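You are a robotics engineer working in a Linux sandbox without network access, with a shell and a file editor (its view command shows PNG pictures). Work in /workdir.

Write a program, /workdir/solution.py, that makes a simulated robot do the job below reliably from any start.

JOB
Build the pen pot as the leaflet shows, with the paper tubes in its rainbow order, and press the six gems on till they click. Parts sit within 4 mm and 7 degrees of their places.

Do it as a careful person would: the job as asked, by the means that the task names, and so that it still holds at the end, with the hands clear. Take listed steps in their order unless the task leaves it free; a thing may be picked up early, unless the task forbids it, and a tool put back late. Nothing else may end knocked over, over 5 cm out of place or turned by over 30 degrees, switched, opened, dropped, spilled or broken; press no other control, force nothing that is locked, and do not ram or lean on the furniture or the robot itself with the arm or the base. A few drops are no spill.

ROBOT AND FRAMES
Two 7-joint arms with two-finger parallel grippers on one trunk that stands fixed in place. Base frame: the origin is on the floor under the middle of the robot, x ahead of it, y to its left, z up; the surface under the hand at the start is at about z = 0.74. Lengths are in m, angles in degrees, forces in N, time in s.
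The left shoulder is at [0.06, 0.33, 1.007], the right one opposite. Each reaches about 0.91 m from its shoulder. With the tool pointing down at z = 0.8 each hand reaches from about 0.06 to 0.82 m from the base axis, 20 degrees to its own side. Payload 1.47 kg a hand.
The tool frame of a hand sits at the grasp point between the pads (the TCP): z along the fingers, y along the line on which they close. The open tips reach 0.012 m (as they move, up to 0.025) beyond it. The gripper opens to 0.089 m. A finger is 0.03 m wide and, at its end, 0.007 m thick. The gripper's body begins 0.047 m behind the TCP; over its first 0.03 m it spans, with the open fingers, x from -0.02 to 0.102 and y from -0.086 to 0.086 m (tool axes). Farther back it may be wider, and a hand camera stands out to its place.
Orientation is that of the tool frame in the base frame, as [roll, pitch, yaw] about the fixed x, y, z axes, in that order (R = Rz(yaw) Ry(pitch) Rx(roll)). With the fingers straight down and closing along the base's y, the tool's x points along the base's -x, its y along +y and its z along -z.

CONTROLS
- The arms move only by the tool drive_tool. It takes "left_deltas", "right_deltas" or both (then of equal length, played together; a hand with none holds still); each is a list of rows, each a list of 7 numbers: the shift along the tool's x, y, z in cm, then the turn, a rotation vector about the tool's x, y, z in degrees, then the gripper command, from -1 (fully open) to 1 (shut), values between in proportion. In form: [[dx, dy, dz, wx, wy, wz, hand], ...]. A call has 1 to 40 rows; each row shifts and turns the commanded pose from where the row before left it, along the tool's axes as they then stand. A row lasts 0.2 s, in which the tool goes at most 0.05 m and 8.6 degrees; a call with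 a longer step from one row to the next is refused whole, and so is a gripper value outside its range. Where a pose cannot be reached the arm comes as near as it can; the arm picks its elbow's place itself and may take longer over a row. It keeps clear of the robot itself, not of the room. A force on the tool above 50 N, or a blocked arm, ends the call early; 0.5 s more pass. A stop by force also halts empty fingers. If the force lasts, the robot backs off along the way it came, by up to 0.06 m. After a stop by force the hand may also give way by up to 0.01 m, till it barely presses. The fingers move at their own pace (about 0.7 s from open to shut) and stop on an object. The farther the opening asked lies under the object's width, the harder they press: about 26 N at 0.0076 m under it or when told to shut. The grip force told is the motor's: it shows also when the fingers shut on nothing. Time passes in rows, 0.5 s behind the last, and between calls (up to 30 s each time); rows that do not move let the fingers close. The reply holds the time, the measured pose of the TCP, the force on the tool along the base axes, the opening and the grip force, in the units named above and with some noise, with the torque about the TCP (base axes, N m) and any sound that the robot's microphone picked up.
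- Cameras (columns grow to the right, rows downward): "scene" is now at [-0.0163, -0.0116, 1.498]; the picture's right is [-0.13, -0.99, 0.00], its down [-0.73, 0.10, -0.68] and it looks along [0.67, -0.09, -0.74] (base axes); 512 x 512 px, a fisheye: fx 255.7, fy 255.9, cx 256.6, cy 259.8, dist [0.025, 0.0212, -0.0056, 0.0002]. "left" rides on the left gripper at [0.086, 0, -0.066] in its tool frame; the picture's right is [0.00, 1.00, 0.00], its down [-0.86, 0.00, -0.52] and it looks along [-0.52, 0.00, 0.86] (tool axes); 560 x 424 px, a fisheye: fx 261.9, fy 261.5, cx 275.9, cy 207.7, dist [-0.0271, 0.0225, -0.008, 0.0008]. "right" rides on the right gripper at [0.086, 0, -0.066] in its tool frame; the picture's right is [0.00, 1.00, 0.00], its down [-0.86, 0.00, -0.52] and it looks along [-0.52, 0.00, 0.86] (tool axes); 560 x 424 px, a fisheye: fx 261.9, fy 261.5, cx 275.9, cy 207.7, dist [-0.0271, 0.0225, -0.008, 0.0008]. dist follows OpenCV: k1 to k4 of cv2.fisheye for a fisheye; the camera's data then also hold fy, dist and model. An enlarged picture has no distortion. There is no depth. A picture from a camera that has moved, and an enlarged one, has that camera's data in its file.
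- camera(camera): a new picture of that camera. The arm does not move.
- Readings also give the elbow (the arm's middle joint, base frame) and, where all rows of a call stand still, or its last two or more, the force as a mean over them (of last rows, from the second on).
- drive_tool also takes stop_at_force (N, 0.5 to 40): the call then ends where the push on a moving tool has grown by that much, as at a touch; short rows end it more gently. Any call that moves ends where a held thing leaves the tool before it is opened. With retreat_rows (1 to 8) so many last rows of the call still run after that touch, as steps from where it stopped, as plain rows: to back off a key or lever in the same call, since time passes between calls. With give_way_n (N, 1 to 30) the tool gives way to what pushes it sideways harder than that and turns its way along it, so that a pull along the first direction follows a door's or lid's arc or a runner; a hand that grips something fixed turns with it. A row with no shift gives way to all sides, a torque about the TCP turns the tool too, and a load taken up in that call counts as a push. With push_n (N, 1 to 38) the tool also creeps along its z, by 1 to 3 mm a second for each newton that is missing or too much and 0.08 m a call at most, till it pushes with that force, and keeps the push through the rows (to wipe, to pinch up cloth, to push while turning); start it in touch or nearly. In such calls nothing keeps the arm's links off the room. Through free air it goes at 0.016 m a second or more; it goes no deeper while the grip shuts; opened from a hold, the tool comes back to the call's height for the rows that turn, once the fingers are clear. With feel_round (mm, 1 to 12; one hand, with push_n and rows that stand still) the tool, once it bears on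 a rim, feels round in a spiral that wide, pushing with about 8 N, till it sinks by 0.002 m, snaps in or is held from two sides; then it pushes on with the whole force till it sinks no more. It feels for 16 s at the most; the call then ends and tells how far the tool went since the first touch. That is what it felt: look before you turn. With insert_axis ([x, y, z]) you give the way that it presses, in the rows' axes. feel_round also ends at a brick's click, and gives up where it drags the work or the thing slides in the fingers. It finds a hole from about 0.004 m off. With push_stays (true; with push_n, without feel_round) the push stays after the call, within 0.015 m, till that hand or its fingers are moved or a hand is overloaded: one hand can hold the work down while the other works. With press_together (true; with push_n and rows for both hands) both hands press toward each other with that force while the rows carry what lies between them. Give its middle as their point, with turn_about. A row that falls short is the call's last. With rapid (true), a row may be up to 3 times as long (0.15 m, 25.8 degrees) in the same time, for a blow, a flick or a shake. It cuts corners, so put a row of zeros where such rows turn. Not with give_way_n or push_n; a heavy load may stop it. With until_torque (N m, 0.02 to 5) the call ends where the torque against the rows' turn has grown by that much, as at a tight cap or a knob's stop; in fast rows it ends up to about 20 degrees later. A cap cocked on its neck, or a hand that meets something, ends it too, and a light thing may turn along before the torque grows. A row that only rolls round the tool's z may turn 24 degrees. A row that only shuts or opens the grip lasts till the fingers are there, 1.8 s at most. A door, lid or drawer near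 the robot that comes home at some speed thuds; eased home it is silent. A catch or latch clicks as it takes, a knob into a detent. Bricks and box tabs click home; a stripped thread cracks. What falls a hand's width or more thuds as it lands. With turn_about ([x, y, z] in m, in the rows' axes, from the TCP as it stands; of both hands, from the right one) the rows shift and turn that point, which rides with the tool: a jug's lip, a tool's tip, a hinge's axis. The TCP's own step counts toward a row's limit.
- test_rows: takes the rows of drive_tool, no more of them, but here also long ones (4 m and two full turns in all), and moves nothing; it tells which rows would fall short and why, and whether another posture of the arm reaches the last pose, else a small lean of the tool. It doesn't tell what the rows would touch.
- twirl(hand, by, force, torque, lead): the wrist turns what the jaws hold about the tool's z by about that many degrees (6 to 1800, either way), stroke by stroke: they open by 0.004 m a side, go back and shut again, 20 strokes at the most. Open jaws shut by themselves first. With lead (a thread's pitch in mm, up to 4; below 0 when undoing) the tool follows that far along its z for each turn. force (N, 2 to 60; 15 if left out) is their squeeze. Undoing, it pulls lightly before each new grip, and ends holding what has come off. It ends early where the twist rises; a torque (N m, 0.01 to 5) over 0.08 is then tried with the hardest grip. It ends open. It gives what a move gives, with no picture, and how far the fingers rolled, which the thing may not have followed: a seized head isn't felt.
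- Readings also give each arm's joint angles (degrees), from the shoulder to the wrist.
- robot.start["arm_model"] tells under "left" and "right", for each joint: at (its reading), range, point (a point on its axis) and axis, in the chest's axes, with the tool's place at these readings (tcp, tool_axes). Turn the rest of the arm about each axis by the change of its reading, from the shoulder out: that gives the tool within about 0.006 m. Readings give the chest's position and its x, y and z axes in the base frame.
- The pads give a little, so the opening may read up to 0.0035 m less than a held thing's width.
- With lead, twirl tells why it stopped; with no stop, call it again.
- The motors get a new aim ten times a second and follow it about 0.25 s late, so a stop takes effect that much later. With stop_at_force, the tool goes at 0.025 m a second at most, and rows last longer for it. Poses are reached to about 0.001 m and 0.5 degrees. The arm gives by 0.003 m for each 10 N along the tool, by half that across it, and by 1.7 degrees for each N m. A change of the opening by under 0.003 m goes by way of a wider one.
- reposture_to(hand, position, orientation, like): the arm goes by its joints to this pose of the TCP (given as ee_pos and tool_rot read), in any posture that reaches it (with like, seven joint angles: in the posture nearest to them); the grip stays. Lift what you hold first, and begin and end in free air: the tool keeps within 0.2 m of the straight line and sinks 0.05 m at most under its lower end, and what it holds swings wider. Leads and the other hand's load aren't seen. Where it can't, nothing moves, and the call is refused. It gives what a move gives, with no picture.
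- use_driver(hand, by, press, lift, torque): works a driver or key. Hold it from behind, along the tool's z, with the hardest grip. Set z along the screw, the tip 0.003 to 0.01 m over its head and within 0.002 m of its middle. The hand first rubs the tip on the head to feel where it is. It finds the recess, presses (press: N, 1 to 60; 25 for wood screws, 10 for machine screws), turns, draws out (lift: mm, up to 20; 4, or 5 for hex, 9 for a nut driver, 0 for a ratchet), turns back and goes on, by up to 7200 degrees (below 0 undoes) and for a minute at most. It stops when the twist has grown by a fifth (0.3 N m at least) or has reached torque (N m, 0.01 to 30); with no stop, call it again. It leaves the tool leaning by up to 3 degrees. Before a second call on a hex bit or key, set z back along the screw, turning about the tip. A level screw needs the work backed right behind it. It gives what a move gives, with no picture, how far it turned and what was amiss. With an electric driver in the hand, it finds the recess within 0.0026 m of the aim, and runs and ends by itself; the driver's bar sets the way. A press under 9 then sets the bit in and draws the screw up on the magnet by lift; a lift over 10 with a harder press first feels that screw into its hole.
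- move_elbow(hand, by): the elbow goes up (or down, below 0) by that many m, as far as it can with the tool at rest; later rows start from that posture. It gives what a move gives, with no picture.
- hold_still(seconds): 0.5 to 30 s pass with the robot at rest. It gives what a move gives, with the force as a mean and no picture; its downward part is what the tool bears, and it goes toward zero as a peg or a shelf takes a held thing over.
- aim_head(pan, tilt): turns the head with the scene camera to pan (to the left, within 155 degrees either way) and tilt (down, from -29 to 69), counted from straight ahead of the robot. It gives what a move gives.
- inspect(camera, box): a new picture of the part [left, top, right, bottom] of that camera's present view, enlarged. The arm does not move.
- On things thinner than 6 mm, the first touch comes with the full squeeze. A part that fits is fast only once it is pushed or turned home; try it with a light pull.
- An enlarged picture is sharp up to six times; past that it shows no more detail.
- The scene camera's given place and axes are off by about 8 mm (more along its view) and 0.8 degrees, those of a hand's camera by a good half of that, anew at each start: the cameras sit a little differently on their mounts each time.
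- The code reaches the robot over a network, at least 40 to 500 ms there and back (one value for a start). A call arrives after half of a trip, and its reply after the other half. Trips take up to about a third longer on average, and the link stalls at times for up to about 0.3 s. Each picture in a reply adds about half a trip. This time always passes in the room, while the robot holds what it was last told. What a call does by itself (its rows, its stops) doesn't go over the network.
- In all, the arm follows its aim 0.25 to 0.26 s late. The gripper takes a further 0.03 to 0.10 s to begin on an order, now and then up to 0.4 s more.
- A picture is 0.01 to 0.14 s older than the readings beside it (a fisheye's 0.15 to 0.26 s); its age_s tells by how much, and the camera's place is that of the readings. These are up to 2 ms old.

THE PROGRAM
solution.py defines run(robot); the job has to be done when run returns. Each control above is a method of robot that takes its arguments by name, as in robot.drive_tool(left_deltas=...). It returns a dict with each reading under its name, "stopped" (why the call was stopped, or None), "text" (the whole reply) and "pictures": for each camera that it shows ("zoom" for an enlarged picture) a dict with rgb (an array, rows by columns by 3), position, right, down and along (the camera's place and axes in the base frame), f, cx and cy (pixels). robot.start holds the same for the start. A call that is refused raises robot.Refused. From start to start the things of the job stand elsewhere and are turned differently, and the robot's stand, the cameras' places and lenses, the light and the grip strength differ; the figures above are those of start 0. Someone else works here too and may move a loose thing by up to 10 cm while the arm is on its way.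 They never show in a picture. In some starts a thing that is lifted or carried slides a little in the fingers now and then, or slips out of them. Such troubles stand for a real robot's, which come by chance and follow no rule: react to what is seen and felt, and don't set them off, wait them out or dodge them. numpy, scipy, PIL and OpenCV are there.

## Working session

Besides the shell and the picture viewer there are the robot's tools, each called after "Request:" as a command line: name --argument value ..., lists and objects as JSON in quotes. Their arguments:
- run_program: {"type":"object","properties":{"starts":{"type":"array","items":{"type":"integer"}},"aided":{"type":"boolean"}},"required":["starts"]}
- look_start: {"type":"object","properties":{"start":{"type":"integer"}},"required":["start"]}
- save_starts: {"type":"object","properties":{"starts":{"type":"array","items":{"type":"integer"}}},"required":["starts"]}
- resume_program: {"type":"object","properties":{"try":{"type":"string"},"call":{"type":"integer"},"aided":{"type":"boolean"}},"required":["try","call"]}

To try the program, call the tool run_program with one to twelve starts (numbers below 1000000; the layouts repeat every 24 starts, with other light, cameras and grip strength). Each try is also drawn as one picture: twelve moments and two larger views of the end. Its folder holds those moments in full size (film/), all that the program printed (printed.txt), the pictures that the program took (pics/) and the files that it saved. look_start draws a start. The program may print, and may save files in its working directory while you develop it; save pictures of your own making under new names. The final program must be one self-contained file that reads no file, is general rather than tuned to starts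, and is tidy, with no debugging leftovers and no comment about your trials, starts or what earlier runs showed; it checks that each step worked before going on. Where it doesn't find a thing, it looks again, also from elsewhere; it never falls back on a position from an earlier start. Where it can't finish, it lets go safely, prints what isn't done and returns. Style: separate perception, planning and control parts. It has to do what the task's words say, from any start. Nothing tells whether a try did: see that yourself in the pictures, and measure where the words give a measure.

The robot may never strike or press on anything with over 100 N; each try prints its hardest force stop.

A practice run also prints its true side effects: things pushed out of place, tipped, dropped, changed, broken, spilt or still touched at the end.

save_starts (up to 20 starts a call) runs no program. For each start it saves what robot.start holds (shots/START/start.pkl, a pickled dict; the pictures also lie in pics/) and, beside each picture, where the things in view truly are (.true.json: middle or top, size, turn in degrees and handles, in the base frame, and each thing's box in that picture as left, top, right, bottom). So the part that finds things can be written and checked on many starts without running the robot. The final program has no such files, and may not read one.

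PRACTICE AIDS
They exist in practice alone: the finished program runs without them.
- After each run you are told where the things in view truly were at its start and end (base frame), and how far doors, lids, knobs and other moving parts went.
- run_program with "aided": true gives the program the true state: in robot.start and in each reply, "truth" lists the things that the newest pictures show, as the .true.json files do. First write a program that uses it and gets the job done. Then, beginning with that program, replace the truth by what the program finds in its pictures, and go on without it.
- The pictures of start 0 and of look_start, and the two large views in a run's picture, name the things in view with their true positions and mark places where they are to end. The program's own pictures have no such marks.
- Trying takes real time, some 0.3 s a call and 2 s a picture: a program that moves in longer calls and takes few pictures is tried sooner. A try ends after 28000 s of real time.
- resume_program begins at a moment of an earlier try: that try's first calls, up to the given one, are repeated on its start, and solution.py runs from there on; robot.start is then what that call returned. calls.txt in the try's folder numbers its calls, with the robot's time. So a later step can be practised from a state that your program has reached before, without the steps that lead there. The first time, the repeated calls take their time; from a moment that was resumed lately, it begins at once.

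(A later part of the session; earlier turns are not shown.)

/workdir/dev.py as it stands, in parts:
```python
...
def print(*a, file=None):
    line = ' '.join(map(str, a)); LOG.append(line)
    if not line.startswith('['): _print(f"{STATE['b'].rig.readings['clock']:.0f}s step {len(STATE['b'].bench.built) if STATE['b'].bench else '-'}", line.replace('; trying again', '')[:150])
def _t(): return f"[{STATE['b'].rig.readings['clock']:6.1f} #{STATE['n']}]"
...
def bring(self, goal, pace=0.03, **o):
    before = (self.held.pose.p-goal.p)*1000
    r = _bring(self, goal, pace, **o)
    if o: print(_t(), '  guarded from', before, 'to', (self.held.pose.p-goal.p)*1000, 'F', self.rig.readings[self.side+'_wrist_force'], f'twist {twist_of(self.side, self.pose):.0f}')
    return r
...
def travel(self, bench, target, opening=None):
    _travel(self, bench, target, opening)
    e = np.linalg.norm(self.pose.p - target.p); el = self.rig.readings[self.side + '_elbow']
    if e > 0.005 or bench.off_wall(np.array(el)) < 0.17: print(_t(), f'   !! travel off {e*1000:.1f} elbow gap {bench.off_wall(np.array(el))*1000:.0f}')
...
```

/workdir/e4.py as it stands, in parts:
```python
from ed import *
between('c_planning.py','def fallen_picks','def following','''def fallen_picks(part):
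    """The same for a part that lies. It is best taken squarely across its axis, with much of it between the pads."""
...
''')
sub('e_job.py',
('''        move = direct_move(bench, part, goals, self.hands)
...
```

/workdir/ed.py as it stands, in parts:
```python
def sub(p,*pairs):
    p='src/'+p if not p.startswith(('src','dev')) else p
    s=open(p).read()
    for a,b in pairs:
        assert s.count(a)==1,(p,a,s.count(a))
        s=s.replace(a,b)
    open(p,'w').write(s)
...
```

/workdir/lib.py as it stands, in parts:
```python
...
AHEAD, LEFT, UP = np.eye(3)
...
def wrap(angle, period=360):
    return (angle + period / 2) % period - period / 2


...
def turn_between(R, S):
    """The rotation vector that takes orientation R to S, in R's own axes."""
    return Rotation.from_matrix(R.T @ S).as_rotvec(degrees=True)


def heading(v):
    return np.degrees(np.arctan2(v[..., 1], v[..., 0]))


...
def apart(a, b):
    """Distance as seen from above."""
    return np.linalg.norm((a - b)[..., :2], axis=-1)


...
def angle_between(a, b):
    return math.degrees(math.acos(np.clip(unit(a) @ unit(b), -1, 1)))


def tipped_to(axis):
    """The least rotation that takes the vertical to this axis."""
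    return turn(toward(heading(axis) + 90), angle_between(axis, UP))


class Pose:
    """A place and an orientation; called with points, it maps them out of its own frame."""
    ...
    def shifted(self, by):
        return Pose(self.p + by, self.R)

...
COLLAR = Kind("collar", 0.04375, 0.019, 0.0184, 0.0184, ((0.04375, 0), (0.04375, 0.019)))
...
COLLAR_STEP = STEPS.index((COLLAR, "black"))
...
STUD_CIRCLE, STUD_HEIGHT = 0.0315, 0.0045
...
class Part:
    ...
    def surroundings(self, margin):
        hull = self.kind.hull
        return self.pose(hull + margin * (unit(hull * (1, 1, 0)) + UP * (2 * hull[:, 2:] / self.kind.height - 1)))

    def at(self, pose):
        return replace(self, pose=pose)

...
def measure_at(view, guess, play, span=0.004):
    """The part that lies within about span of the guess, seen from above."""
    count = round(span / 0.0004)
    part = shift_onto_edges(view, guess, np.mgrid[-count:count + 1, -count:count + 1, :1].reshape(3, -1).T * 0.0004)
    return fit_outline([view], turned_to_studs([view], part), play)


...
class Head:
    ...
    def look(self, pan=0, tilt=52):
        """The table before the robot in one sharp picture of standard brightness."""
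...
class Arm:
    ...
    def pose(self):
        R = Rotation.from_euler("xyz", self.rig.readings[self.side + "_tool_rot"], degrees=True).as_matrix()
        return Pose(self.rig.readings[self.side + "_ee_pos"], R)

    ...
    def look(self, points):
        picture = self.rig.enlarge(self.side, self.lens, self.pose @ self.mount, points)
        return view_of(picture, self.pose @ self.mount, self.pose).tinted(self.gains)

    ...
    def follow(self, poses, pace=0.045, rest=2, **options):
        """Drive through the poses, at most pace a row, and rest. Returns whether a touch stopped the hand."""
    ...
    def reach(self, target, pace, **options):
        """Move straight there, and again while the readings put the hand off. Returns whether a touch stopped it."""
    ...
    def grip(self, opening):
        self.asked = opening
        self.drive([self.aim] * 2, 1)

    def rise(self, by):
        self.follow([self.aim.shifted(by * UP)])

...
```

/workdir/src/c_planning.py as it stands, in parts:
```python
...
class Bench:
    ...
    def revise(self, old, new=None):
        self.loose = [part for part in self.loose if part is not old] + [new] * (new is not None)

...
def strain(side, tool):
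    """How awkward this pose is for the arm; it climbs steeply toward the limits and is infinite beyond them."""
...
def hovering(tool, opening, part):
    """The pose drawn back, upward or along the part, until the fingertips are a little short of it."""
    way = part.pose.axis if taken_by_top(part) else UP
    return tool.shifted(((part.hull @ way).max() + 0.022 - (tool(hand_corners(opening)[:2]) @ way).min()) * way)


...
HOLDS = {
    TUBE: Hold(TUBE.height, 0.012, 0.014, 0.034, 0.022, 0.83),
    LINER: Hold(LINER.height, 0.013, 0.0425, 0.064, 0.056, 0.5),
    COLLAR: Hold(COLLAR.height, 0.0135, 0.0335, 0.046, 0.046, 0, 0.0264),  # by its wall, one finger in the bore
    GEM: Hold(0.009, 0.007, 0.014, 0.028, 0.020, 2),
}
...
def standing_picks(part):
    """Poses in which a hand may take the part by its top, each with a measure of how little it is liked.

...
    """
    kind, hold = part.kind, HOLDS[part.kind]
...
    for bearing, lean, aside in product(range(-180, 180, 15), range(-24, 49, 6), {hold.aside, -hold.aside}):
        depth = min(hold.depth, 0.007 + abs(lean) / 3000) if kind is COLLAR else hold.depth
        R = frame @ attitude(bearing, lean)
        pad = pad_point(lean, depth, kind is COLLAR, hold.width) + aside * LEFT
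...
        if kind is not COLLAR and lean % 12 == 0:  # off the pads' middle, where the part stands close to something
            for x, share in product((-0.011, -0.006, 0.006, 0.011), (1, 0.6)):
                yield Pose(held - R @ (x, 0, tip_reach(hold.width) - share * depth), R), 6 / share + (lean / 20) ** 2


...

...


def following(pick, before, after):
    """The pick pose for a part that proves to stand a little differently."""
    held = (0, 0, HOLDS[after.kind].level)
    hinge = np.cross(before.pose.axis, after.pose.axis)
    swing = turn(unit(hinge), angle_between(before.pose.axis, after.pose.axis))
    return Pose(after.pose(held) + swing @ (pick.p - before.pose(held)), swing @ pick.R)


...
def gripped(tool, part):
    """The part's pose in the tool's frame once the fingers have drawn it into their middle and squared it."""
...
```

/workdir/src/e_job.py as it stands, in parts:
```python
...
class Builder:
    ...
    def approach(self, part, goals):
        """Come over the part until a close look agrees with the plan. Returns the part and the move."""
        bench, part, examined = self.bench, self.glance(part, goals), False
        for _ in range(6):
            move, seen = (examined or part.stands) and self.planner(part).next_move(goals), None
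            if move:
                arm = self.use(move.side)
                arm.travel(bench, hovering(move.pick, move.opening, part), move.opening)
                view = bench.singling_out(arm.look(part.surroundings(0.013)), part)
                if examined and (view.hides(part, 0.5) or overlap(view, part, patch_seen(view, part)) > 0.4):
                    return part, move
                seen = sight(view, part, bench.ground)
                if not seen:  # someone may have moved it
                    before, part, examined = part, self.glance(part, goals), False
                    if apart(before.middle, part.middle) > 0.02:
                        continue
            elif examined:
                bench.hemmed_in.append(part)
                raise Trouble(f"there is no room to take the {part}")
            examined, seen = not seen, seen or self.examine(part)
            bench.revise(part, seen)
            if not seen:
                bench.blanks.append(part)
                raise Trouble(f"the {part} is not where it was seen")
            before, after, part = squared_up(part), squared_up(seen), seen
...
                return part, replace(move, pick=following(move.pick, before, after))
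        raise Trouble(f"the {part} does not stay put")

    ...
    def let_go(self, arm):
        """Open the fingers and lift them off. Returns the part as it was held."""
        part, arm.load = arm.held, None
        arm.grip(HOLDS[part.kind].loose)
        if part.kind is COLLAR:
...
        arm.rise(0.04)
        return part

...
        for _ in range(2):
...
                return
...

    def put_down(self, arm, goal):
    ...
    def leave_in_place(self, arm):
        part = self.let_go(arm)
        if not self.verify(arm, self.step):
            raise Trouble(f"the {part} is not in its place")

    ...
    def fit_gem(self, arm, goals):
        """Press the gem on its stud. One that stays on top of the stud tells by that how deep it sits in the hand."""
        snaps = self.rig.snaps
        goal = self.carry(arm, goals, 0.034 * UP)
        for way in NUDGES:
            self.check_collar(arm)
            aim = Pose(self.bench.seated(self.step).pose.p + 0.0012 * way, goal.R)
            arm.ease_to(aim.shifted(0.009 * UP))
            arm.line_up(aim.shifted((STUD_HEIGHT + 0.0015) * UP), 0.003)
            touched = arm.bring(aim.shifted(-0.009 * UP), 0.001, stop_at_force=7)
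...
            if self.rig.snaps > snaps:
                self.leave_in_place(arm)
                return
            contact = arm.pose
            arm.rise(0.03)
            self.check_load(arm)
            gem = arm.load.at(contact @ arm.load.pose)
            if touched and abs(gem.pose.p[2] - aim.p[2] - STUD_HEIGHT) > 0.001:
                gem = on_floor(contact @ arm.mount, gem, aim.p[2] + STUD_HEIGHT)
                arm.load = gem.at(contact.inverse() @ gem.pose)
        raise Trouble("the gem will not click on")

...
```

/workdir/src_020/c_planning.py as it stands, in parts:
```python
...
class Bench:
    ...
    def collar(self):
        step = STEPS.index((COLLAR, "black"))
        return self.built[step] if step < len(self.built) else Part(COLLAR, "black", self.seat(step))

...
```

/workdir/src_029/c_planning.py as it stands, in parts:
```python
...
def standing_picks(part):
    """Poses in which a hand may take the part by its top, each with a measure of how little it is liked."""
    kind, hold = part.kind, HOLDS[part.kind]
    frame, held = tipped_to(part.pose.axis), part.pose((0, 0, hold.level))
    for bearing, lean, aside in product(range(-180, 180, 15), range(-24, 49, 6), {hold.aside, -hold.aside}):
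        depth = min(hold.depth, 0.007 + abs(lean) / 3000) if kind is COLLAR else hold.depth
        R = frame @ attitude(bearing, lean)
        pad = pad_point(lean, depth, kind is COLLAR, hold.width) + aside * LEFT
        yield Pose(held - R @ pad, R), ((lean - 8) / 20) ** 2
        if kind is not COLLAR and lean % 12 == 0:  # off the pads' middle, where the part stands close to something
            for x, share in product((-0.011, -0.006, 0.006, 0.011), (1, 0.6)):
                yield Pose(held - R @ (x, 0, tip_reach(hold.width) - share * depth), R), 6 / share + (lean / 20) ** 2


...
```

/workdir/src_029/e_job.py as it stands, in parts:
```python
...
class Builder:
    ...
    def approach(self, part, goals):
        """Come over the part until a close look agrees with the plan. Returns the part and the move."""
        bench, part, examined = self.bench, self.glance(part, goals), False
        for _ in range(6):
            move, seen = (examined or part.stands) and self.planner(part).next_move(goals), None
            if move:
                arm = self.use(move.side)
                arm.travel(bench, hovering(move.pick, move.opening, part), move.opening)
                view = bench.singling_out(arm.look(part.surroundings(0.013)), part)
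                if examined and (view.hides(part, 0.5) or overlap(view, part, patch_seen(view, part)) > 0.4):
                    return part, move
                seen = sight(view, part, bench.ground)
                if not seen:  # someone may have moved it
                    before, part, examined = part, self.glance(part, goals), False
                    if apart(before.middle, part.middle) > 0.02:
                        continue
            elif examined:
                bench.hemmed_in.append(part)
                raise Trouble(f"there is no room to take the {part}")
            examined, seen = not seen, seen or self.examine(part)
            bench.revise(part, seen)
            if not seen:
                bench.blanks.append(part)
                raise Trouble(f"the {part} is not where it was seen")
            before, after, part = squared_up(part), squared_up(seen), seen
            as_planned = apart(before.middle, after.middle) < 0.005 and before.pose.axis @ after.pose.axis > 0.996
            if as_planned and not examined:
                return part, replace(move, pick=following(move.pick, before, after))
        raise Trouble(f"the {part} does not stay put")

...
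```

```bash
cd /workdir && ./fl.sh 029_start55 660 720 | grep -v heard; python - <<'EOF'
from ed import *
sub('c_planning.py',
('''    """Poses in which a hand may take the part by its top, each with a measure of how little it is liked."""
    kind, hold = part.kind, HOLDS[part.kind]
    frame, held = tipped_to(part.pose.axis), part.pose((0, 0, hold.level))
''','''    """Poses in which a hand may take the part by its top, each with a measure of how little it is liked.

    The collar's bore has twelve sides. A finger that does not square up with them may wedge in it.
    """
    kind, hold = part.kind, HOLDS[part.kind]
    frame, held = part.pose.R if kind is COLLAR else tipped_to(part.pose.axis), part.pose((0, 0, hold.level))
'''),
('''        yield Pose(held - R @ pad, R), ((lean - 8) / 20) ** 2
''','''        yield Pose(held - R @ pad, R), ((lean - 8) / 20) ** 2 + 4 * (kind is COLLAR and bearing % 30 != 0)
'''),
('''def following(pick, before, after):''','''def alike(before, after):
    """Whether a grip that was planned for the one will do for the other."""
    turned = wrap(heading(before.pose.R[:, 0]) - heading(after.pose.R[:, 0]), 30) if after.kind is COLLAR else 0
    return (apart(before.middle, after.middle) < 0.005 and abs(turned) < 4
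            and angle_between(before.pose.axis, after.pose.axis) < 5)


def following(pick, before, after):'''))
sub('e_job.py',
('''            as_planned = apart(before.middle, after.middle) < 0.005 and before.pose.axis @ after.pose.axis > 0.996
            if as_planned and not examined:
''','''            if alike(before, after) and not examined:
'''),
('''        arm.grip(HOLDS[part.kind].loose)
        arm.rise(0.04)
        return part
''','''        arm.grip(HOLDS[part.kind].loose)
        if part.kind is COLLAR:
            self.free_finger(arm, part)
        arm.rise(0.04)
        return part

    def free_finger(self, arm, collar):
        """A finger that is wedged in the collar drags it along as it opens; pushed deeper, it comes free."""
        for _ in range(2):
            seen = measure_at(arm.look(collar.surroundings(0.012)), collar, [0.005, 0.005, 0.001, 2, 2, 3], 0.008)
            if seen.score < 0.45 or apart(seen.top, collar.top) < 0.005:
                return
            start, back = arm.aim, arm.aim.shifted((collar.top - seen.top) * (1, 1, 0))
            arm.follow([back, back.shifted(-0.008 * UP)], 0.002, stop_at_force=15)
            arm.follow([start], 0.004)
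'''),
('''            if self.rig.snaps > snaps:
                self.leave_in_place(arm)
''','''            if self.rig.snaps == snaps and touched and arm.held.pose.p[2] < aim.p[2] + STUD_HEIGHT / 2:
                arm.bring(aim.shifted(-0.014 * UP), 0.001, stop_at_force=13)
            if self.rig.snaps > snaps:
                self.leave_in_place(arm)
'''))
EOF
cat > stress_c.py <<'EOF'

# ---- development: take the seated collar again with a bad grip, to practise freeing the finger ----
RNG = np.random.default_rng()
_fit_collar = Builder.fit_collar
def fit_collar(self, arm, goals):
    _fit_collar(self, arm, goals); B = self.bench
    for k in range(4):
        part = B.built.pop(COLLAR_STEP); B.revise(None, part)
        picks = [(strain(arm.side, p) + np.linalg.norm(turn_between(arm.aim.R, p.R)) / 40 + RNG.random() * 2, p) for p, d in standing_picks(part) if 4 <= d < 4.3]
        pick = min(picks, key=lambda t: t[0])[1]
        arm.travel(B, hovering(pick, .046, part), .046)
        arm.reach(pick, .005, stop_at_force=6); arm.grip(0); B.revise(part)
        arm.load = part.at(gripped(arm.pose, part))
        print(_t(), f'STRESS {k} open', self.rig.readings[arm.side + '_opening'])
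        _fit_collar(self, arm, goals)
Builder.fit_collar = fit_collar
EOF
./build.sh dev.py stress_c.py; python -c "import solution"; awk 'length>120{print FILENAME":"FNR": "length}' src/*.py
```

```text
[664 #383] took right twist -112 lean -18 open 0.0147 direct
[669 #385] v95 held gem foot[518 -38.4 899] top[518 -38.4 911] tilt 0.5 sc 0.85 d_top[0.4 -0.2 0] 
[669 #386] v96 fit_outline collar foot[545 -53.9 844] top[545 -53.9 863] tilt 0.6 sc 0.82 d_top[-0.1 0.5 -0.1] 
[671 #387] guarded from [-0 -1.1 27] to [0.5 0.4 -0.5] F [-0.4, -0.3, 0.0] twist -32
[675 #389] guarded from [0.4 0.2 15.3] to [0.7 0.6 9.2] F [0.0, 0.2, 0.7] twist -33
[678 #392] v97 at gem foot[519 -37.1 863] top[519 -37.1 876] tilt 0.3 sc 0.90 d_top[0.5 0.2 0.6] 
[678 #392] STEP 19 gem foot[343 -245 740] top[343 -245 752] tilt 0.0 sc 1.00
[681 #394] v98 notice 1 
[681 #394] plan 0.0s picks 61 right cost 9.0 tool tilt 24 twist -16 direct
[685 #396] v99 sight gem foot[342 -247 740] top[342 -247 752] tilt 0.0 sc 0.80 d_top[-0.3 -0.7 0] 
[687 #397] >> [' 9 (right hand): touch
the fingers met something on their way to the gem
[701 #410] v100 notice 1 
[701 #410] STEP 19 gem foot[339 -245 740] top[339 -245 752] tilt 0.0 sc 1.00
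[706 #412] v101 notice 1 
[706 #412] plan 0.0s picks 70 right cost 12.4 tool tilt 24 twist -16 direct
[709 #414] v102 sight gem foot[343 -247 740] top[343 -247 752] tilt 0.0 sc 0.78 d_top[-0.3 -0.7 -0] 
[714 #417] took right twist -16 lean -24 open 0.0139 direct
[718 #419] v103 held gem foot[515 -70.8 895] top[515 -70.8 908] tilt 0.3 sc 0.93 d_top[0 -0.1 0.1] 
[718 #420] v104 fit_outline collar foot[545 -53.9 844] top[545 -53.9 863] tilt 0.6 sc 0.77 d_top[0.1 -0 0.1] 
```

Request:
run_program --starts '[72,73,74,75,76,77,78,79,80,81,82,83]'

```text
start 72: the program ran to its end; ended at 724 s after 413 calls; force stops 0; side effects: none; picture: runs/031_start72/film.png
truly, at the start (base frame, m): paper tube middle [0.69, 0.1, 0.795], turned -90.0 degrees; paper tube middle [0.69, -0.245, 0.795], turned -90.0 degrees; paper tube middle [0.76, 0.035, 0.795], turned -90.0 degrees; paper tube middle [0.76, -0.31, 0.795], turned -90.0 degrees; paper tube middle [0.76, 0.165, 0.795], turned -90.0 degrees; paper tube middle [0.69, -0.375, 0.795], turned -90.0 degrees; paper tube middle [0.76, -0.245, 0.795], turned -90.0 degrees; paper tube middle [0.76, 0.1, 0.795], turned -90.0 degrees; paper tube middle [0.69, -0.31, 0.795], turned -90.0 degrees; paper tube middle [0.69, 0.035, 0.795], turned -90.0 degrees; paper tube middle [0.76, -0.375, 0.795], turned -90.0 degrees; paper tube middle [0.69, 0.165, 0.795], turned -90.0 degrees; card liner middle [0.676, 0.254, 0.795], turned -178.0 degrees; stud collar middle [0.793, 0.245, 0.76], turned -180.0 degrees; press-on gem middle [0.649, -0.369, 0.754], turned -109.0 degrees; press-on gem middle [0.568, -0.419, 0.754], turned -146.0 degrees
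truly, at the end (base frame, m): paper tube middle [0.695, -0.075, 0.807], turned -132.0 degrees; paper tube middle [0.71, -0.131, 0.807], turned -104.0 degrees; paper tube middle [0.669, -0.09, 0.807], turned -91.0 degrees; paper tube middle [0.725, -0.105, 0.807], turned -86.0 degrees; paper tube middle [0.61, -0.155, 0.755], turned 151.0 degrees; paper tube middle [0.71, -0.079, 0.807], turned -101.0 degrees; paper tube middle [0.695, -0.135, 0.807], turned -97.0 degrees; paper tube middle [0.68, -0.079, 0.807], turned -108.0 degrees; paper tube middle [0.721, -0.12, 0.807], turned -82.0 degrees; paper tube middle [0.666, -0.105, 0.808], turned -70.0 degrees; paper tube middle [0.721, -0.09, 0.807], turned -92.0 degrees; paper tube middle [0.68, -0.131, 0.808], turned -55.0 degrees; card liner middle [0.694, -0.105, 0.807], turned -178.0 degrees; stud collar middle [0.697, -0.104, 0.856], turned 152.0 degrees; press-on gem middle [0.725, -0.119, 0.869], turned -108.0 degrees; press-on gem middle [0.699, -0.135, 0.869], turned -161.0 degrees
724s step 20 The pen pot is built.

start 73: the program ran to its end; ended at 840 s after 436 calls; force stops 0; side effects: none; picture: runs/031_start73/film.png
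truly, at the start (base frame, m): paper tube middle [0.64, 0.15, 0.795], turned -90.0 degrees; paper tube middle [0.64, -0.195, 0.795], turned -90.0 degrees; paper tube middle [0.71, 0.085, 0.795], turned -90.0 degrees; paper tube middle [0.71, -0.26, 0.795], turned -90.0 degrees; paper tube middle [0.71, 0.215, 0.795], turned -90.0 degrees; paper tube middle [0.64, -0.325, 0.795], turned -90.0 degrees; paper tube middle [0.71, -0.195, 0.795], turned -90.0 degrees; paper tube middle [0.71, 0.15, 0.795], turned -90.0 degrees; paper tube middle [0.64, -0.26, 0.795], turned -90.0 degrees; paper tube middle [0.64, 0.085, 0.795], turned -90.0 degrees; paper tube middle [0.71, -0.325, 0.795], turned -90.0 degrees; paper tube middle [0.64, 0.215, 0.795], turned -90.0 degrees; card liner middle [0.658, 0.299, 0.795], turned 9.0 degrees; stud collar middle [0.51, 0.224, 0.76], turned -80.0 degrees; press-on gem middle [0.547, 0.005, 0.754], turned -35.0 degrees; press-on gem middle [0.538, -0.027, 0.754], turned -94.0 degrees
truly, at the end (base frame, m): paper tube middle [0.645, -0.024, 0.807], turned -89.0 degrees; paper tube middle [0.66, -0.081, 0.807], turned -73.0 degrees; paper tube middle [0.619, -0.04, 0.807], turned -106.0 degrees; paper tube middle [0.675, -0.055, 0.807], turned -75.0 degrees; paper tube middle [0.619, -0.07, 0.808], turned -106.0 degrees; paper tube middle [0.66, -0.028, 0.807], turned -75.0 degrees; paper tube middle [0.645, -0.085, 0.807], turned -73.0 degrees; paper tube middle [0.63, -0.029, 0.807], turned -108.0 degrees; paper tube middle [0.671, -0.07, 0.807], turned -71.0 degrees; paper tube middle [0.615, -0.055, 0.807], turned -108.0 degrees; paper tube middle [0.671, -0.04, 0.808], turned -73.0 degrees; paper tube middle [0.63, -0.081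, 0.807], turned -106.0 degrees; card liner middle [0.644, -0.055, 0.807], turned 11.0 degrees; stud collar middle [0.647, -0.054, 0.856], turned -27.0 degrees; press-on gem middle [0.675, -0.068, 0.869], turned -66.0 degrees; press-on gem middle [0.62, -0.072, 0.869], turned -124.0 degrees
839s step 20 The pen pot is built.

start 74: the program ran to its end; ended at 807 s after 431 calls; force stops 0; side effects: none; picture: runs/031_start74/film.png
truly, at the start (base frame, m): paper tube middle [0.64, 0.15, 0.795], turned -90.0 degrees; paper tube middle [0.64, -0.195, 0.795], turned -90.0 degrees; paper tube middle [0.71, 0.085, 0.795], turned -90.0 degrees; paper tube middle [0.71, -0.26, 0.795], turned -90.0 degrees; paper tube middle [0.71, 0.215, 0.795], turned -90.0 degrees; paper tube middle [0.64, -0.325, 0.795], turned -90.0 degrees; paper tube middle [0.71, -0.195, 0.795], turned -90.0 degrees; paper tube middle [0.71, 0.15, 0.795], turned -90.0 degrees; paper tube middle [0.64, -0.26, 0.795], turned -90.0 degrees; paper tube middle [0.64, 0.085, 0.795], turned -90.0 degrees; paper tube middle [0.71, -0.325, 0.795], turned -90.0 degrees; paper tube middle [0.64, 0.215, 0.795], turned -90.0 degrees; card liner middle [0.469, -0.036, 0.795], turned -66.0 degrees; stud collar middle [0.47, 0.124, 0.76], turned 5.0 degrees; press-on gem middle [0.661, -0.377, 0.754], turned -53.0 degrees; press-on gem middle [0.533, 0.009, 0.754], turned 80.0 degrees
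truly, at the end (base frame, m): paper tube middle [0.645, -0.025, 0.807], turned -89.0 degrees; paper tube middle [0.66, -0.081, 0.807], turned -108.0 degrees; paper tube middle [0.619, -0.039, 0.807], turned -90.0 degrees; paper tube middle [0.675, -0.055, 0.807], turned -110.0 degrees; paper tube middle [0.619, -0.07, 0.807], turned -90.0 degrees; paper tube middle [0.66, -0.029, 0.807], turned -106.0 degrees; paper tube middle [0.645, -0.085, 0.807], turned -108.0 degrees; paper tube middle [0.63, -0.028, 0.807], turned -94.0 degrees; paper tube middle [0.671, -0.07, 0.807], turned -110.0 degrees; paper tube middle [0.615, -0.055, 0.807], turned -111.0 degrees; paper tube middle [0.671, -0.04, 0.807], turned -107.0 degrees; paper tube middle [0.63, -0.081, 0.808], turned -107.0 degrees; card liner middle [0.645, -0.054, 0.807], turned -68.0 degrees; stud collar middle [0.644, -0.054, 0.856], turned -25.0 degrees; press-on gem middle [0.673, -0.068, 0.869], turned -20.0 degrees; press-on gem middle [0.647, -0.086, 0.869], turned 69.0 degrees
807s step 20 The pen pot is built.

start 75: the program ran to its end; ended at 785 s after 493 calls; force stops 0; side effects: none; picture: runs/031_start75/film.png
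truly, at the start (base frame, m): paper tube middle [0.69, 0.25, 0.795], turned -90.0 degrees; paper tube middle [0.69, -0.095, 0.795], turned -90.0 degrees; paper tube middle [0.76, 0.185, 0.795], turned -90.0 degrees; paper tube middle [0.76, -0.16, 0.795], turned -90.0 degrees; paper tube middle [0.76, 0.315, 0.795], turned -90.0 degrees; paper tube middle [0.69, -0.225, 0.795], turned -90.0 degrees; paper tube middle [0.76, -0.095, 0.795], turned -90.0 degrees; paper tube middle [0.76, 0.25, 0.795], turned -90.0 degrees; paper tube middle [0.69, -0.16, 0.795], turned -90.0 degrees; paper tube middle [0.69, 0.185, 0.795], turned -90.0 degrees; paper tube middle [0.76, -0.225, 0.795], turned -90.0 degrees; paper tube middle [0.69, 0.315, 0.795], turned -90.0 degrees; card liner middle [0.57, 0.264, 0.795], turned -126.0 degrees; stud collar middle [0.531, 0.058, 0.76], turned 126.0 degrees; press-on gem middle [0.491, -0.277, 0.746], turned 162.0 degrees; press-on gem middle [0.713, -0.307, 0.754], turned 41.0 degrees
truly, at the end (base frame, m): paper tube middle [0.694, 0.075, 0.807], turned -105.0 degrees; paper tube middle [0.709, 0.02, 0.808], turned -92.0 degrees; paper tube middle [0.72, 0.03, 0.807], turned -95.0 degrees; paper tube middle [0.664, 0.045, 0.807], turned -74.0 degrees; paper tube middle [0.72, 0.06, 0.807], turned -97.0 degrees; paper tube middle [0.679, 0.019, 0.807], turned -85.0 degrees; paper tube middle [0.694, 0.015, 0.807], turned -90.0 degrees; paper tube middle [0.679, 0.071, 0.808], turned -80.0 degrees; paper tube middle [0.668, 0.06, 0.808], turned -90.0 degrees; paper tube middle [0.724, 0.045, 0.807], turned -104.0 degrees; paper tube middle [0.668, 0.03, 0.807], turned -76.0 degrees; paper tube middle [0.709, 0.071, 0.807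], turned -98.0 degrees; card liner middle [0.694, 0.045, 0.807], turned -124.0 degrees; stud collar middle [0.695, 0.044, 0.856], turned 150.0 degrees; press-on gem middle [0.668, 0.028, 0.869], turned 132.0 degrees; press-on gem middle [0.723, 0.028, 0.869], turned 10.0 degrees
578s step 15 the gem slipped out of the fingers
785s step 20 The pen pot is built.

start 76: the program ran to its end; ended at 864 s after 477 calls; force stops 0; side effects: none; picture: runs/031_start76/film.png
truly, at the start (base frame, m): paper tube middle [0.69, 0.2, 0.795], turned -90.0 degrees; paper tube middle [0.69, -0.145, 0.795], turned -90.0 degrees; paper tube middle [0.76, 0.135, 0.795], turned -90.0 degrees; paper tube middle [0.76, -0.21, 0.795], turned -90.0 degrees; paper tube middle [0.76, 0.265, 0.795], turned -90.0 degrees; paper tube middle [0.69, -0.275, 0.795], turned -90.0 degrees; paper tube middle [0.76, -0.145, 0.795], turned -90.0 degrees; paper tube middle [0.76, 0.2, 0.795], turned -90.0 degrees; paper tube middle [0.69, -0.21, 0.795], turned -90.0 degrees; paper tube middle [0.69, 0.135, 0.795], turned -90.0 degrees; paper tube middle [0.76, -0.275, 0.795], turned -90.0 degrees; paper tube middle [0.69, 0.265, 0.795], turned -90.0 degrees; card liner middle [0.513, -0.094, 0.795], turned 124.0 degrees; stud collar middle [0.536, 0.309, 0.76], turned 121.0 degrees; press-on gem middle [0.678, -0.176, 0.754], turned -19.0 degrees; press-on gem middle [0.713, 0.076, 0.754], turned -27.0 degrees
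truly, at the end (base frame, m): paper tube middle [0.696, 0.026, 0.807], turned -107.0 degrees; paper tube middle [0.71, -0.031, 0.808], turned -88.0 degrees; paper tube middle [0.669, 0.011, 0.807], turned -124.0 degrees; paper tube middle [0.725, -0.005, 0.807], turned -72.0 degrees; paper tube middle [0.669, -0.019, 0.808], turned -90.0 degrees; paper tube middle [0.68, -0.03, 0.807], turned -94.0 degrees; paper tube middle [0.695, -0.035, 0.807], turned -106.0 degrees; paper tube middle [0.681, 0.022, 0.807], turned -109.0 degrees; paper tube middle [0.721, -0.02, 0.807], turned -75.0 degrees; paper tube middle [0.666, -0.004, 0.808], turned -78.0 degrees; paper tube middle [0.721, 0.01, 0.808], turned -73.0 degrees; paper tube middle [0.711, 0.021, 0.807], turned -89.0 degrees; card liner middle [0.695, -0.006, 0.807], turned 125.0 degrees; stud collar middle [0.697, -0.004, 0.856], turned 91.0 degrees; press-on gem middle [0.698, -0.035, 0.869], turned -64.0 degrees; press-on gem middle [0.697, 0.028, 0.87], turned -27.0 degrees
864s step 20 The pen pot is built.

start 77: the program ran to its end; ended at 964 s after 472 calls; force stops 0; side effects: none; picture: runs/031_start77/film.png
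truly, at the start (base frame, m): paper tube middle [0.69, 0.25, 0.795], turned -90.0 degrees; paper tube middle [0.69, -0.095, 0.795], turned -90.0 degrees; paper tube middle [0.76, 0.185, 0.795], turned -90.0 degrees; paper tube middle [0.76, -0.16, 0.795], turned -90.0 degrees; paper tube middle [0.76, 0.315, 0.795], turned -90.0 degrees; paper tube middle [0.69, -0.225, 0.795], turned -90.0 degrees; paper tube middle [0.76, -0.095, 0.795], turned -90.0 degrees; paper tube middle [0.76, 0.25, 0.795], turned -90.0 degrees; paper tube middle [0.69, -0.16, 0.795], turned -90.0 degrees; paper tube middle [0.69, 0.185, 0.795], turned -90.0 degrees; paper tube middle [0.76, -0.225, 0.795], turned -90.0 degrees; paper tube middle [0.69, 0.315, 0.795], turned -90.0 degrees; card liner middle [0.635, 0.193, 0.795], turned 99.0 degrees; stud collar middle [0.551, 0.107, 0.76], turned 5.0 degrees; press-on gem middle [0.69, -0.029, 0.754], turned 125.0 degrees; press-on gem middle [0.512, -0.171, 0.754], turned 154.0 degrees
truly, at the end (base frame, m): paper tube middle [0.696, 0.075, 0.807], turned -109.0 degrees; paper tube middle [0.71, 0.019, 0.807], turned -74.0 degrees; paper tube middle [0.721, 0.03, 0.807], turned -88.0 degrees; paper tube middle [0.665, 0.045, 0.807], turned -76.0 degrees; paper tube middle [0.722, 0.06, 0.807], turned -107.0 degrees; paper tube middle [0.68, 0.019, 0.807], turned -73.0 degrees; paper tube middle [0.696, 0.015, 0.807], turned -70.0 degrees; paper tube middle [0.68, 0.071, 0.807], turned -89.0 degrees; paper tube middle [0.67, 0.06, 0.807], turned -92.0 degrees; paper tube middle [0.726, 0.045, 0.807], turned -107.0 degrees; paper tube middle [0.669, 0.03, 0.808], turned -92.0 degrees; paper tube middle [0.711, 0.071, 0.807], turned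 -106.0 degrees; card liner middle [0.694, 0.046, 0.807], turned 98.0 degrees; stud collar middle [0.696, 0.044, 0.856], turned 28.0 degrees; press-on gem middle [0.668, 0.029, 0.869], turned 139.0 degrees; press-on gem middle [0.723, 0.028, 0.869], turned -131.0 degrees
739s step 16 the gem slipped out of the fingers
964s step 20 The pen pot is built.

start 78: the program ran to its end; ended at 811 s after 442 calls; force stops 0; side effects: none; picture: runs/031_start78/film.png
truly, at the start (base frame, m): paper tube middle [0.59, 0.25, 0.795], turned -90.0 degrees; paper tube middle [0.59, -0.095, 0.795], turned -90.0 degrees; paper tube middle [0.66, 0.185, 0.795], turned -90.0 degrees; paper tube middle [0.66, -0.16, 0.795], turned -90.0 degrees; paper tube middle [0.66, 0.315, 0.795], turned -90.0 degrees; paper tube middle [0.59, -0.225, 0.795], turned -90.0 degrees; paper tube middle [0.66, -0.095, 0.795], turned -90.0 degrees; paper tube middle [0.66, 0.25, 0.795], turned -90.0 degrees; paper tube middle [0.59, -0.16, 0.795], turned -90.0 degrees; paper tube middle [0.59, 0.185, 0.795], turned -90.0 degrees; paper tube middle [0.66, -0.225, 0.795], turned -90.0 degrees; paper tube middle [0.59, 0.315, 0.795], turned -90.0 degrees; card liner middle [0.539, 0.409, 0.795], turned 161.0 degrees; stud collar middle [0.751, 0.33, 0.757], turned -91.0 degrees; press-on gem middle [0.672, 0.042, 0.754], turned 64.0 degrees; press-on gem middle [0.529, 0.154, 0.754], turned 92.0 degrees
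truly, at the end (base frame, m): paper tube middle [0.595, 0.015, 0.807], turned -106.0 degrees; paper tube middle [0.61, 0.019, 0.808], turned -86.0 degrees; paper tube middle [0.621, 0.03, 0.807], turned -105.0 degrees; paper tube middle [0.565, 0.045, 0.807], turned -72.0 degrees; paper tube middle [0.621, 0.06, 0.807], turned -111.0 degrees; paper tube middle [0.58, 0.019, 0.807], turned -73.0 degrees; paper tube middle [0.595, 0.075, 0.807], turned -93.0 degrees; paper tube middle [0.58, 0.071, 0.807], turned -73.0 degrees; paper tube middle [0.569, 0.06, 0.807], turned -97.0 degrees; paper tube middle [0.625, 0.045, 0.807], turned -110.0 degrees; paper tube middle [0.569, 0.03, 0.807], turned -70.0 degrees; paper tube middle [0.61, 0.071, 0.807], turned -107.0 degrees; card liner middle [0.596, 0.046, 0.807], turned 160.0 degrees; stud collar middle [0.596, 0.044, 0.856], turned -87.0 degrees; press-on gem middle [0.598, 0.013, 0.869], turned 96.0 degrees; press-on gem middle [0.623, 0.061, 0.869], turned 18.0 degrees
810s step 20 The pen pot is built.

start 79: the program ran to its end; ended at 1657 s after 828 calls; force stops 0; side effects: none; picture: runs/031_start79/film.png
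truly, at the start (base frame, m): paper tube middle [0.54, 0.15, 0.795], turned -90.0 degrees; paper tube middle [0.54, -0.195, 0.795], turned -90.0 degrees; paper tube middle [0.61, 0.085, 0.795], turned -90.0 degrees; paper tube middle [0.61, -0.26, 0.795], turned -90.0 degrees; paper tube middle [0.61, 0.215, 0.795], turned -90.0 degrees; paper tube middle [0.54, -0.325, 0.795], turned -90.0 degrees; paper tube middle [0.61, -0.195, 0.795], turned -90.0 degrees; paper tube middle [0.61, 0.15, 0.795], turned -90.0 degrees; paper tube middle [0.54, -0.26, 0.795], turned -90.0 degrees; paper tube middle [0.54, 0.085, 0.795], turned -90.0 degrees; paper tube middle [0.61, -0.325, 0.795], turned -90.0 degrees; paper tube middle [0.54, 0.215, 0.795], turned -90.0 degrees; card liner middle [0.444, 0.142, 0.795], turned 66.0 degrees; stud collar middle [0.456, 0.271, 0.76], turned -18.0 degrees; press-on gem middle [0.328, -0.124, 0.746], turned 115.0 degrees; press-on gem middle [0.527, -0.144, 0.754], turned -84.0 degrees
truly, at the end (base frame, m): paper tube middle [0.545, -0.025, 0.807], turned -101.0 degrees; paper tube middle [0.56, -0.08, 0.807], turned -83.0 degrees; paper tube middle [0.519, -0.039, 0.807], turned -100.0 degrees; paper tube middle [0.515, -0.054, 0.807], turned -86.0 degrees; paper tube middle [0.518, -0.07, 0.807], turned -101.0 degrees; paper tube middle [0.529, -0.081, 0.807], turned 142.0 degrees; paper tube middle [0.545, -0.084, 0.807], turned -84.0 degrees; paper tube middle [0.53, -0.028, 0.807], turned -86.0 degrees; paper tube middle [0.571, -0.07, 0.807], turned -90.0 degrees; paper tube middle [0.574, -0.055, 0.808], turned -74.0 degrees; paper tube middle [0.571, -0.04, 0.807], turned -92.0 degrees; paper tube middle [0.56, -0.029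, 0.807], turned -97.0 degrees; card liner middle [0.545, -0.054, 0.807], turned 49.0 degrees; stud collar middle [0.546, -0.054, 0.856], turned -29.0 degrees; press-on gem middle [0.573, -0.069, 0.87], turned 145.0 degrees; press-on gem middle [0.572, -0.038, 0.87], turned -113.0 degrees
264s step 5 the purple tube slipped out of the fingers
847s step 15 the gem slipped out of the fingers
1004s step 18 there is no room to take the gem
1084s step 19 there is no room to take the gem
1135s step 19 there is no room to take the gem
1184s step 19 there is no room to take the gem
1233s step 19 there is no room to take the gem
1282s step 19 there is no room to take the gem
1331s step 19 there is no room to take the gem
1378s step 19 there is no room to take the gem
1429s step 19 there is no room to take the gem
1476s step 19 there is no room to take the gem
1528s step 19 there is no room to take the gem
1578s step 19 there is no room to take the gem
1627s step 19 there is no room to take the gem
1655s step 19 Not done: gem

start 80: the program ran to its end; ended at 1558 s after 1091 calls; force stops 0; side effects: none; picture: runs/031_start80/film.png
truly, at the start (base frame, m): paper tube middle [0.54, 0.25, 0.795], turned -90.0 degrees; paper tube middle [0.54, -0.095, 0.795], turned -90.0 degrees; paper tube middle [0.61, 0.185, 0.795], turned -90.0 degrees; paper tube middle [0.61, -0.16, 0.795], turned -90.0 degrees; paper tube middle [0.61, 0.315, 0.795], turned -90.0 degrees; paper tube middle [0.54, -0.225, 0.795], turned -90.0 degrees; paper tube middle [0.61, -0.095, 0.795], turned -90.0 degrees; paper tube middle [0.61, 0.25, 0.795], turned -90.0 degrees; paper tube middle [0.54, -0.16, 0.795], turned -90.0 degrees; paper tube middle [0.54, 0.185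, 0.795], turned -90.0 degrees; paper tube middle [0.61, -0.225, 0.795], turned -90.0 degrees; paper tube middle [0.54, 0.315, 0.795], turned -90.0 degrees; card liner middle [0.439, 0.292, 0.795], turned 124.0 degrees; stud collar middle [0.395, -0.011, 0.76], turned 37.0 degrees; press-on gem middle [0.579, -0.177, 0.754], turned -140.0 degrees; press-on gem middle [0.644, -0.026, 0.754], turned 19.0 degrees
truly, at the end (base frame, m): paper tube middle [0.545, 0.075, 0.807], turned -73.0 degrees; paper tube middle [0.559, 0.019, 0.807], turned -73.0 degrees; paper tube middle [0.519, 0.06, 0.807], turned -105.0 degrees; paper tube middle [0.575, 0.044, 0.807], turned -73.0 degrees; paper tube middle [0.518, 0.03, 0.808], turned -98.0 degrees; paper tube middle [0.56, 0.07, 0.807], turned -73.0 degrees; paper tube middle [0.544, 0.015, 0.807], turned -75.0 degrees; paper tube middle [0.53, 0.071, 0.807], turned -89.0 degrees; paper tube middle [0.57, 0.029, 0.807], turned -89.0 degrees; paper tube middle [0.515, 0.046, 0.807], turned -109.0 degrees; paper tube middle [0.571, 0.06, 0.807], turned -74.0 degrees; paper tube middle [0.529, 0.019, 0.808], turned -108.0 degrees; card liner middle [0.543, 0.046, 0.807], turned 125.0 degrees; stud collar middle [0.546, 0.046, 0.856], turned 32.0 degrees; press-on gem middle [0.547, 0.015, 0.869], turned -126.0 degrees; press-on gem middle [0.574, 0.031, 0.869], turned 4.0 degrees
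768s step 19 the gem is not where it was seen
839s step 19 the gem is not where it was seen
907s step 19 the gem is not where it was seen
979s step 19 the gem is not where it was seen
1052s step 19 the gem is not where it was seen
1122s step 19 the gem is not where it was seen
1192s step 19 the gem is not where it was seen
1260s step 19 the gem is not where it was seen
1330s step 19 the gem is not where it was seen
1398s step 19 the gem is not where it was seen
1469s step 19 the gem is not where it was seen
1540s step 19 the gem is not where it was seen
1558s step 19 Not done: gem

start 81: the program ran to its end; ended at 744 s after 456 calls; force stops 0; side effects: none; picture: runs/031_start81/film.png
truly, at the start (base frame, m): paper tube middle [0.69, 0.25, 0.795], turned -90.0 degrees; paper tube middle [0.69, -0.095, 0.795], turned -90.0 degrees; paper tube middle [0.76, 0.185, 0.795], turned -90.0 degrees; paper tube middle [0.76, -0.16, 0.795], turned -90.0 degrees; paper tube middle [0.76, 0.315, 0.795], turned -90.0 degrees; paper tube middle [0.69, -0.225, 0.795], turned -90.0 degrees; paper tube middle [0.76, -0.095, 0.795], turned -90.0 degrees; paper tube middle [0.76, 0.25, 0.795], turned -90.0 degrees; paper tube middle [0.69, -0.16, 0.795], turned -90.0 degrees; paper tube middle [0.69, 0.185, 0.795], turned -90.0 degrees; paper tube middle [0.76, -0.225, 0.795], turned -90.0 degrees; paper tube middle [0.69, 0.315, 0.795], turned -90.0 degrees; card liner middle [0.542, 0.171, 0.795], turned -99.0 degrees; stud collar middle [0.713, 0.4, 0.76], turned 89.0 degrees; press-on gem middle [0.548, -0.029, 0.754], turned 103.0 degrees; press-on gem middle [0.602, -0.206, 0.754], turned -158.0 degrees
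truly, at the end (base frame, m): paper tube middle [0.695, 0.015, 0.807], turned -107.0 degrees; paper tube middle [0.679, 0.071, 0.807], turned -71.0 degrees; paper tube middle [0.721, 0.03, 0.807], turned -104.0 degrees; paper tube middle [0.665, 0.045, 0.808], turned -66.0 degrees; paper tube middle [0.721, 0.06, 0.807], turned -107.0 degrees; paper tube middle [0.68, 0.019, 0.808], turned -72.0 degrees; paper tube middle [0.71, 0.019, 0.807], turned -108.0 degrees; paper tube middle [0.668, 0.06, 0.808], turned -74.0 degrees; paper tube middle [0.724, 0.045, 0.808], turned -104.0 degrees; paper tube middle [0.669, 0.03, 0.808], turned -94.0 degrees; paper tube middle [0.709, 0.071, 0.807], turned -104.0 degrees; card liner middle [0.694, 0.044, 0.807], turned -113.0 degrees; stud collar middle [0.697, 0.046, 0.856], turned 92.0 degrees; press-on gem middle [0.698, 0.014, 0.87], turned 89.0 degrees; press-on gem middle [0.725, 0.031, 0.87], turned -115.0 degrees; press-on gem middle [0.67, 0.029, 0.87], turned -167.0 degrees
744s step 20 The pen pot is built.

start 82: the program ran to its end; ended at 970 s after 597 calls; force stops 0; side effects: none; picture: runs/031_start82/film.png
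truly, at the start (base frame, m): paper tube middle [0.54, 0.1, 0.795], turned -90.0 degrees; paper tube middle [0.54, -0.245, 0.795], turned -90.0 degrees; paper tube middle [0.61, 0.035, 0.795], turned -90.0 degrees; paper tube middle [0.61, -0.31, 0.795], turned -90.0 degrees; paper tube middle [0.61, 0.165, 0.795], turned -90.0 degrees; paper tube middle [0.54, -0.375, 0.795], turned -90.0 degrees; paper tube middle [0.61, -0.245, 0.795], turned -90.0 degrees; paper tube middle [0.61, 0.1, 0.795], turned -90.0 degrees; paper tube middle [0.54, -0.31, 0.795], turned -90.0 degrees; paper tube middle [0.54, 0.035, 0.795], turned -90.0 degrees; paper tube middle [0.61, -0.375, 0.795], turned -90.0 degrees; paper tube middle [0.54, 0.165, 0.795], turned -90.0 degrees; card liner middle [0.42, -0.025, 0.795], turned -40.0 degrees; stud collar middle [0.474, 0.103, 0.76], turned -94.0 degrees; press-on gem middle [0.702, -0.395, 0.746], turned -86.0 degrees; press-on gem middle [0.437, -0.278, 0.754], turned 71.0 degrees
truly, at the end (base frame, m): paper tube middle [0.545, -0.075, 0.807], turned -88.0 degrees; paper tube middle [0.56, -0.131, 0.807], turned -94.0 degrees; paper tube middle [0.571, -0.12, 0.807], turned -74.0 degrees; paper tube middle [0.515, -0.105, 0.807], turned -106.0 degrees; paper tube middle [0.519, -0.12, 0.807], turned -111.0 degrees; paper tube middle [0.53, -0.131, 0.807], turned 130.0 degrees; paper tube middle [0.545, -0.135, 0.807], turned -82.0 degrees; paper tube middle [0.53, -0.079, 0.807], turned -107.0 degrees; paper tube middle [0.519, -0.09, 0.807], turned -67.0 degrees; paper tube middle [0.575, -0.105, 0.807], turned -93.0 degrees; paper tube middle [0.571, -0.09, 0.808], turned -83.0 degrees; paper tube middle [0.56, -0.079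, 0.807], turned -108.0 degrees; card liner middle [0.545, -0.106, 0.807], turned -60.0 degrees; stud collar middle [0.546, -0.104, 0.856], turned -87.0 degrees; press-on gem middle [0.572, -0.087, 0.869], turned -26.0 degrees; press-on gem middle [0.544, -0.072, 0.869], turned 26.0 degrees
206s step 5 the purple tube slipped out of the fingers
332s step 8 the yellow tube slipped out of the fingers
630s step 13 the fingers met something on their way to the collar
970s step 20 The pen pot is built.

start 83: the program ran to its end; ended at 936 s after 537 calls; force stops 0; side effects: none; picture: runs/031_start83/film.png
truly, at the start (base frame, m): paper tube middle [0.59, 0.2, 0.795], turned -90.0 degrees; paper tube middle [0.59, -0.145, 0.795], turned -90.0 degrees; paper tube middle [0.66, 0.135, 0.795], turned -90.0 degrees; paper tube middle [0.66, -0.21, 0.795], turned -90.0 degrees; paper tube middle [0.66, 0.265, 0.795], turned -90.0 degrees; paper tube middle [0.59, -0.275, 0.795], turned -90.0 degrees; paper tube middle [0.66, -0.145, 0.795], turned -90.0 degrees; paper tube middle [0.66, 0.2, 0.795], turned -90.0 degrees; paper tube middle [0.59, -0.21, 0.795], turned -90.0 degrees; paper tube middle [0.59, 0.135, 0.795], turned -90.0 degrees; paper tube middle [0.66, -0.275, 0.795], turned -90.0 degrees; paper tube middle [0.59, 0.265, 0.795], turned -90.0 degrees; card liner middle [0.692, -0.04, 0.795], turned -175.0 degrees; stud collar middle [0.439, 0.127, 0.76], turned 174.0 degrees; press-on gem middle [0.692, 0.08, 0.754], turned -144.0 degrees; press-on gem middle [0.616, -0.078, 0.754], turned -179.0 degrees
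truly, at the end (base frame, m): paper tube middle [0.595, 0.025, 0.807], turned -89.0 degrees; paper tube middle [0.609, -0.031, 0.808], turned -72.0 degrees; paper tube middle [0.569, 0.01, 0.808], turned -108.0 degrees; paper tube middle [0.625, -0.005, 0.807], turned -72.0 degrees; paper tube middle [0.569, -0.02, 0.808], turned -98.0 degrees; paper tube middle [0.61, 0.021, 0.807], turned -70.0 degrees; paper tube middle [0.595, -0.035, 0.807], turned -105.0 degrees; paper tube middle [0.58, 0.021, 0.808], turned -108.0 degrees; paper tube middle [0.621, -0.02, 0.807], turned -71.0 degrees; paper tube middle [0.565, -0.005, 0.808], turned -110.0 degrees; paper tube middle [0.621, 0.01, 0.807], turned -70.0 degrees; paper tube middle [0.58, -0.031, 0.807], turned -106.0 degrees; card liner middle [0.595, -0.004, 0.807], turned -144.0 degrees; stud collar middle [0.597, -0.005, 0.856], turned 151.0 degrees; press-on gem middle [0.625, -0.02, 0.869], turned -97.0 degrees; press-on gem middle [0.598, -0.037, 0.869], turned 167.0 degrees
69s step 0 the fingers met something on their way to the gem
936s step 20 The pen pot is built.
```

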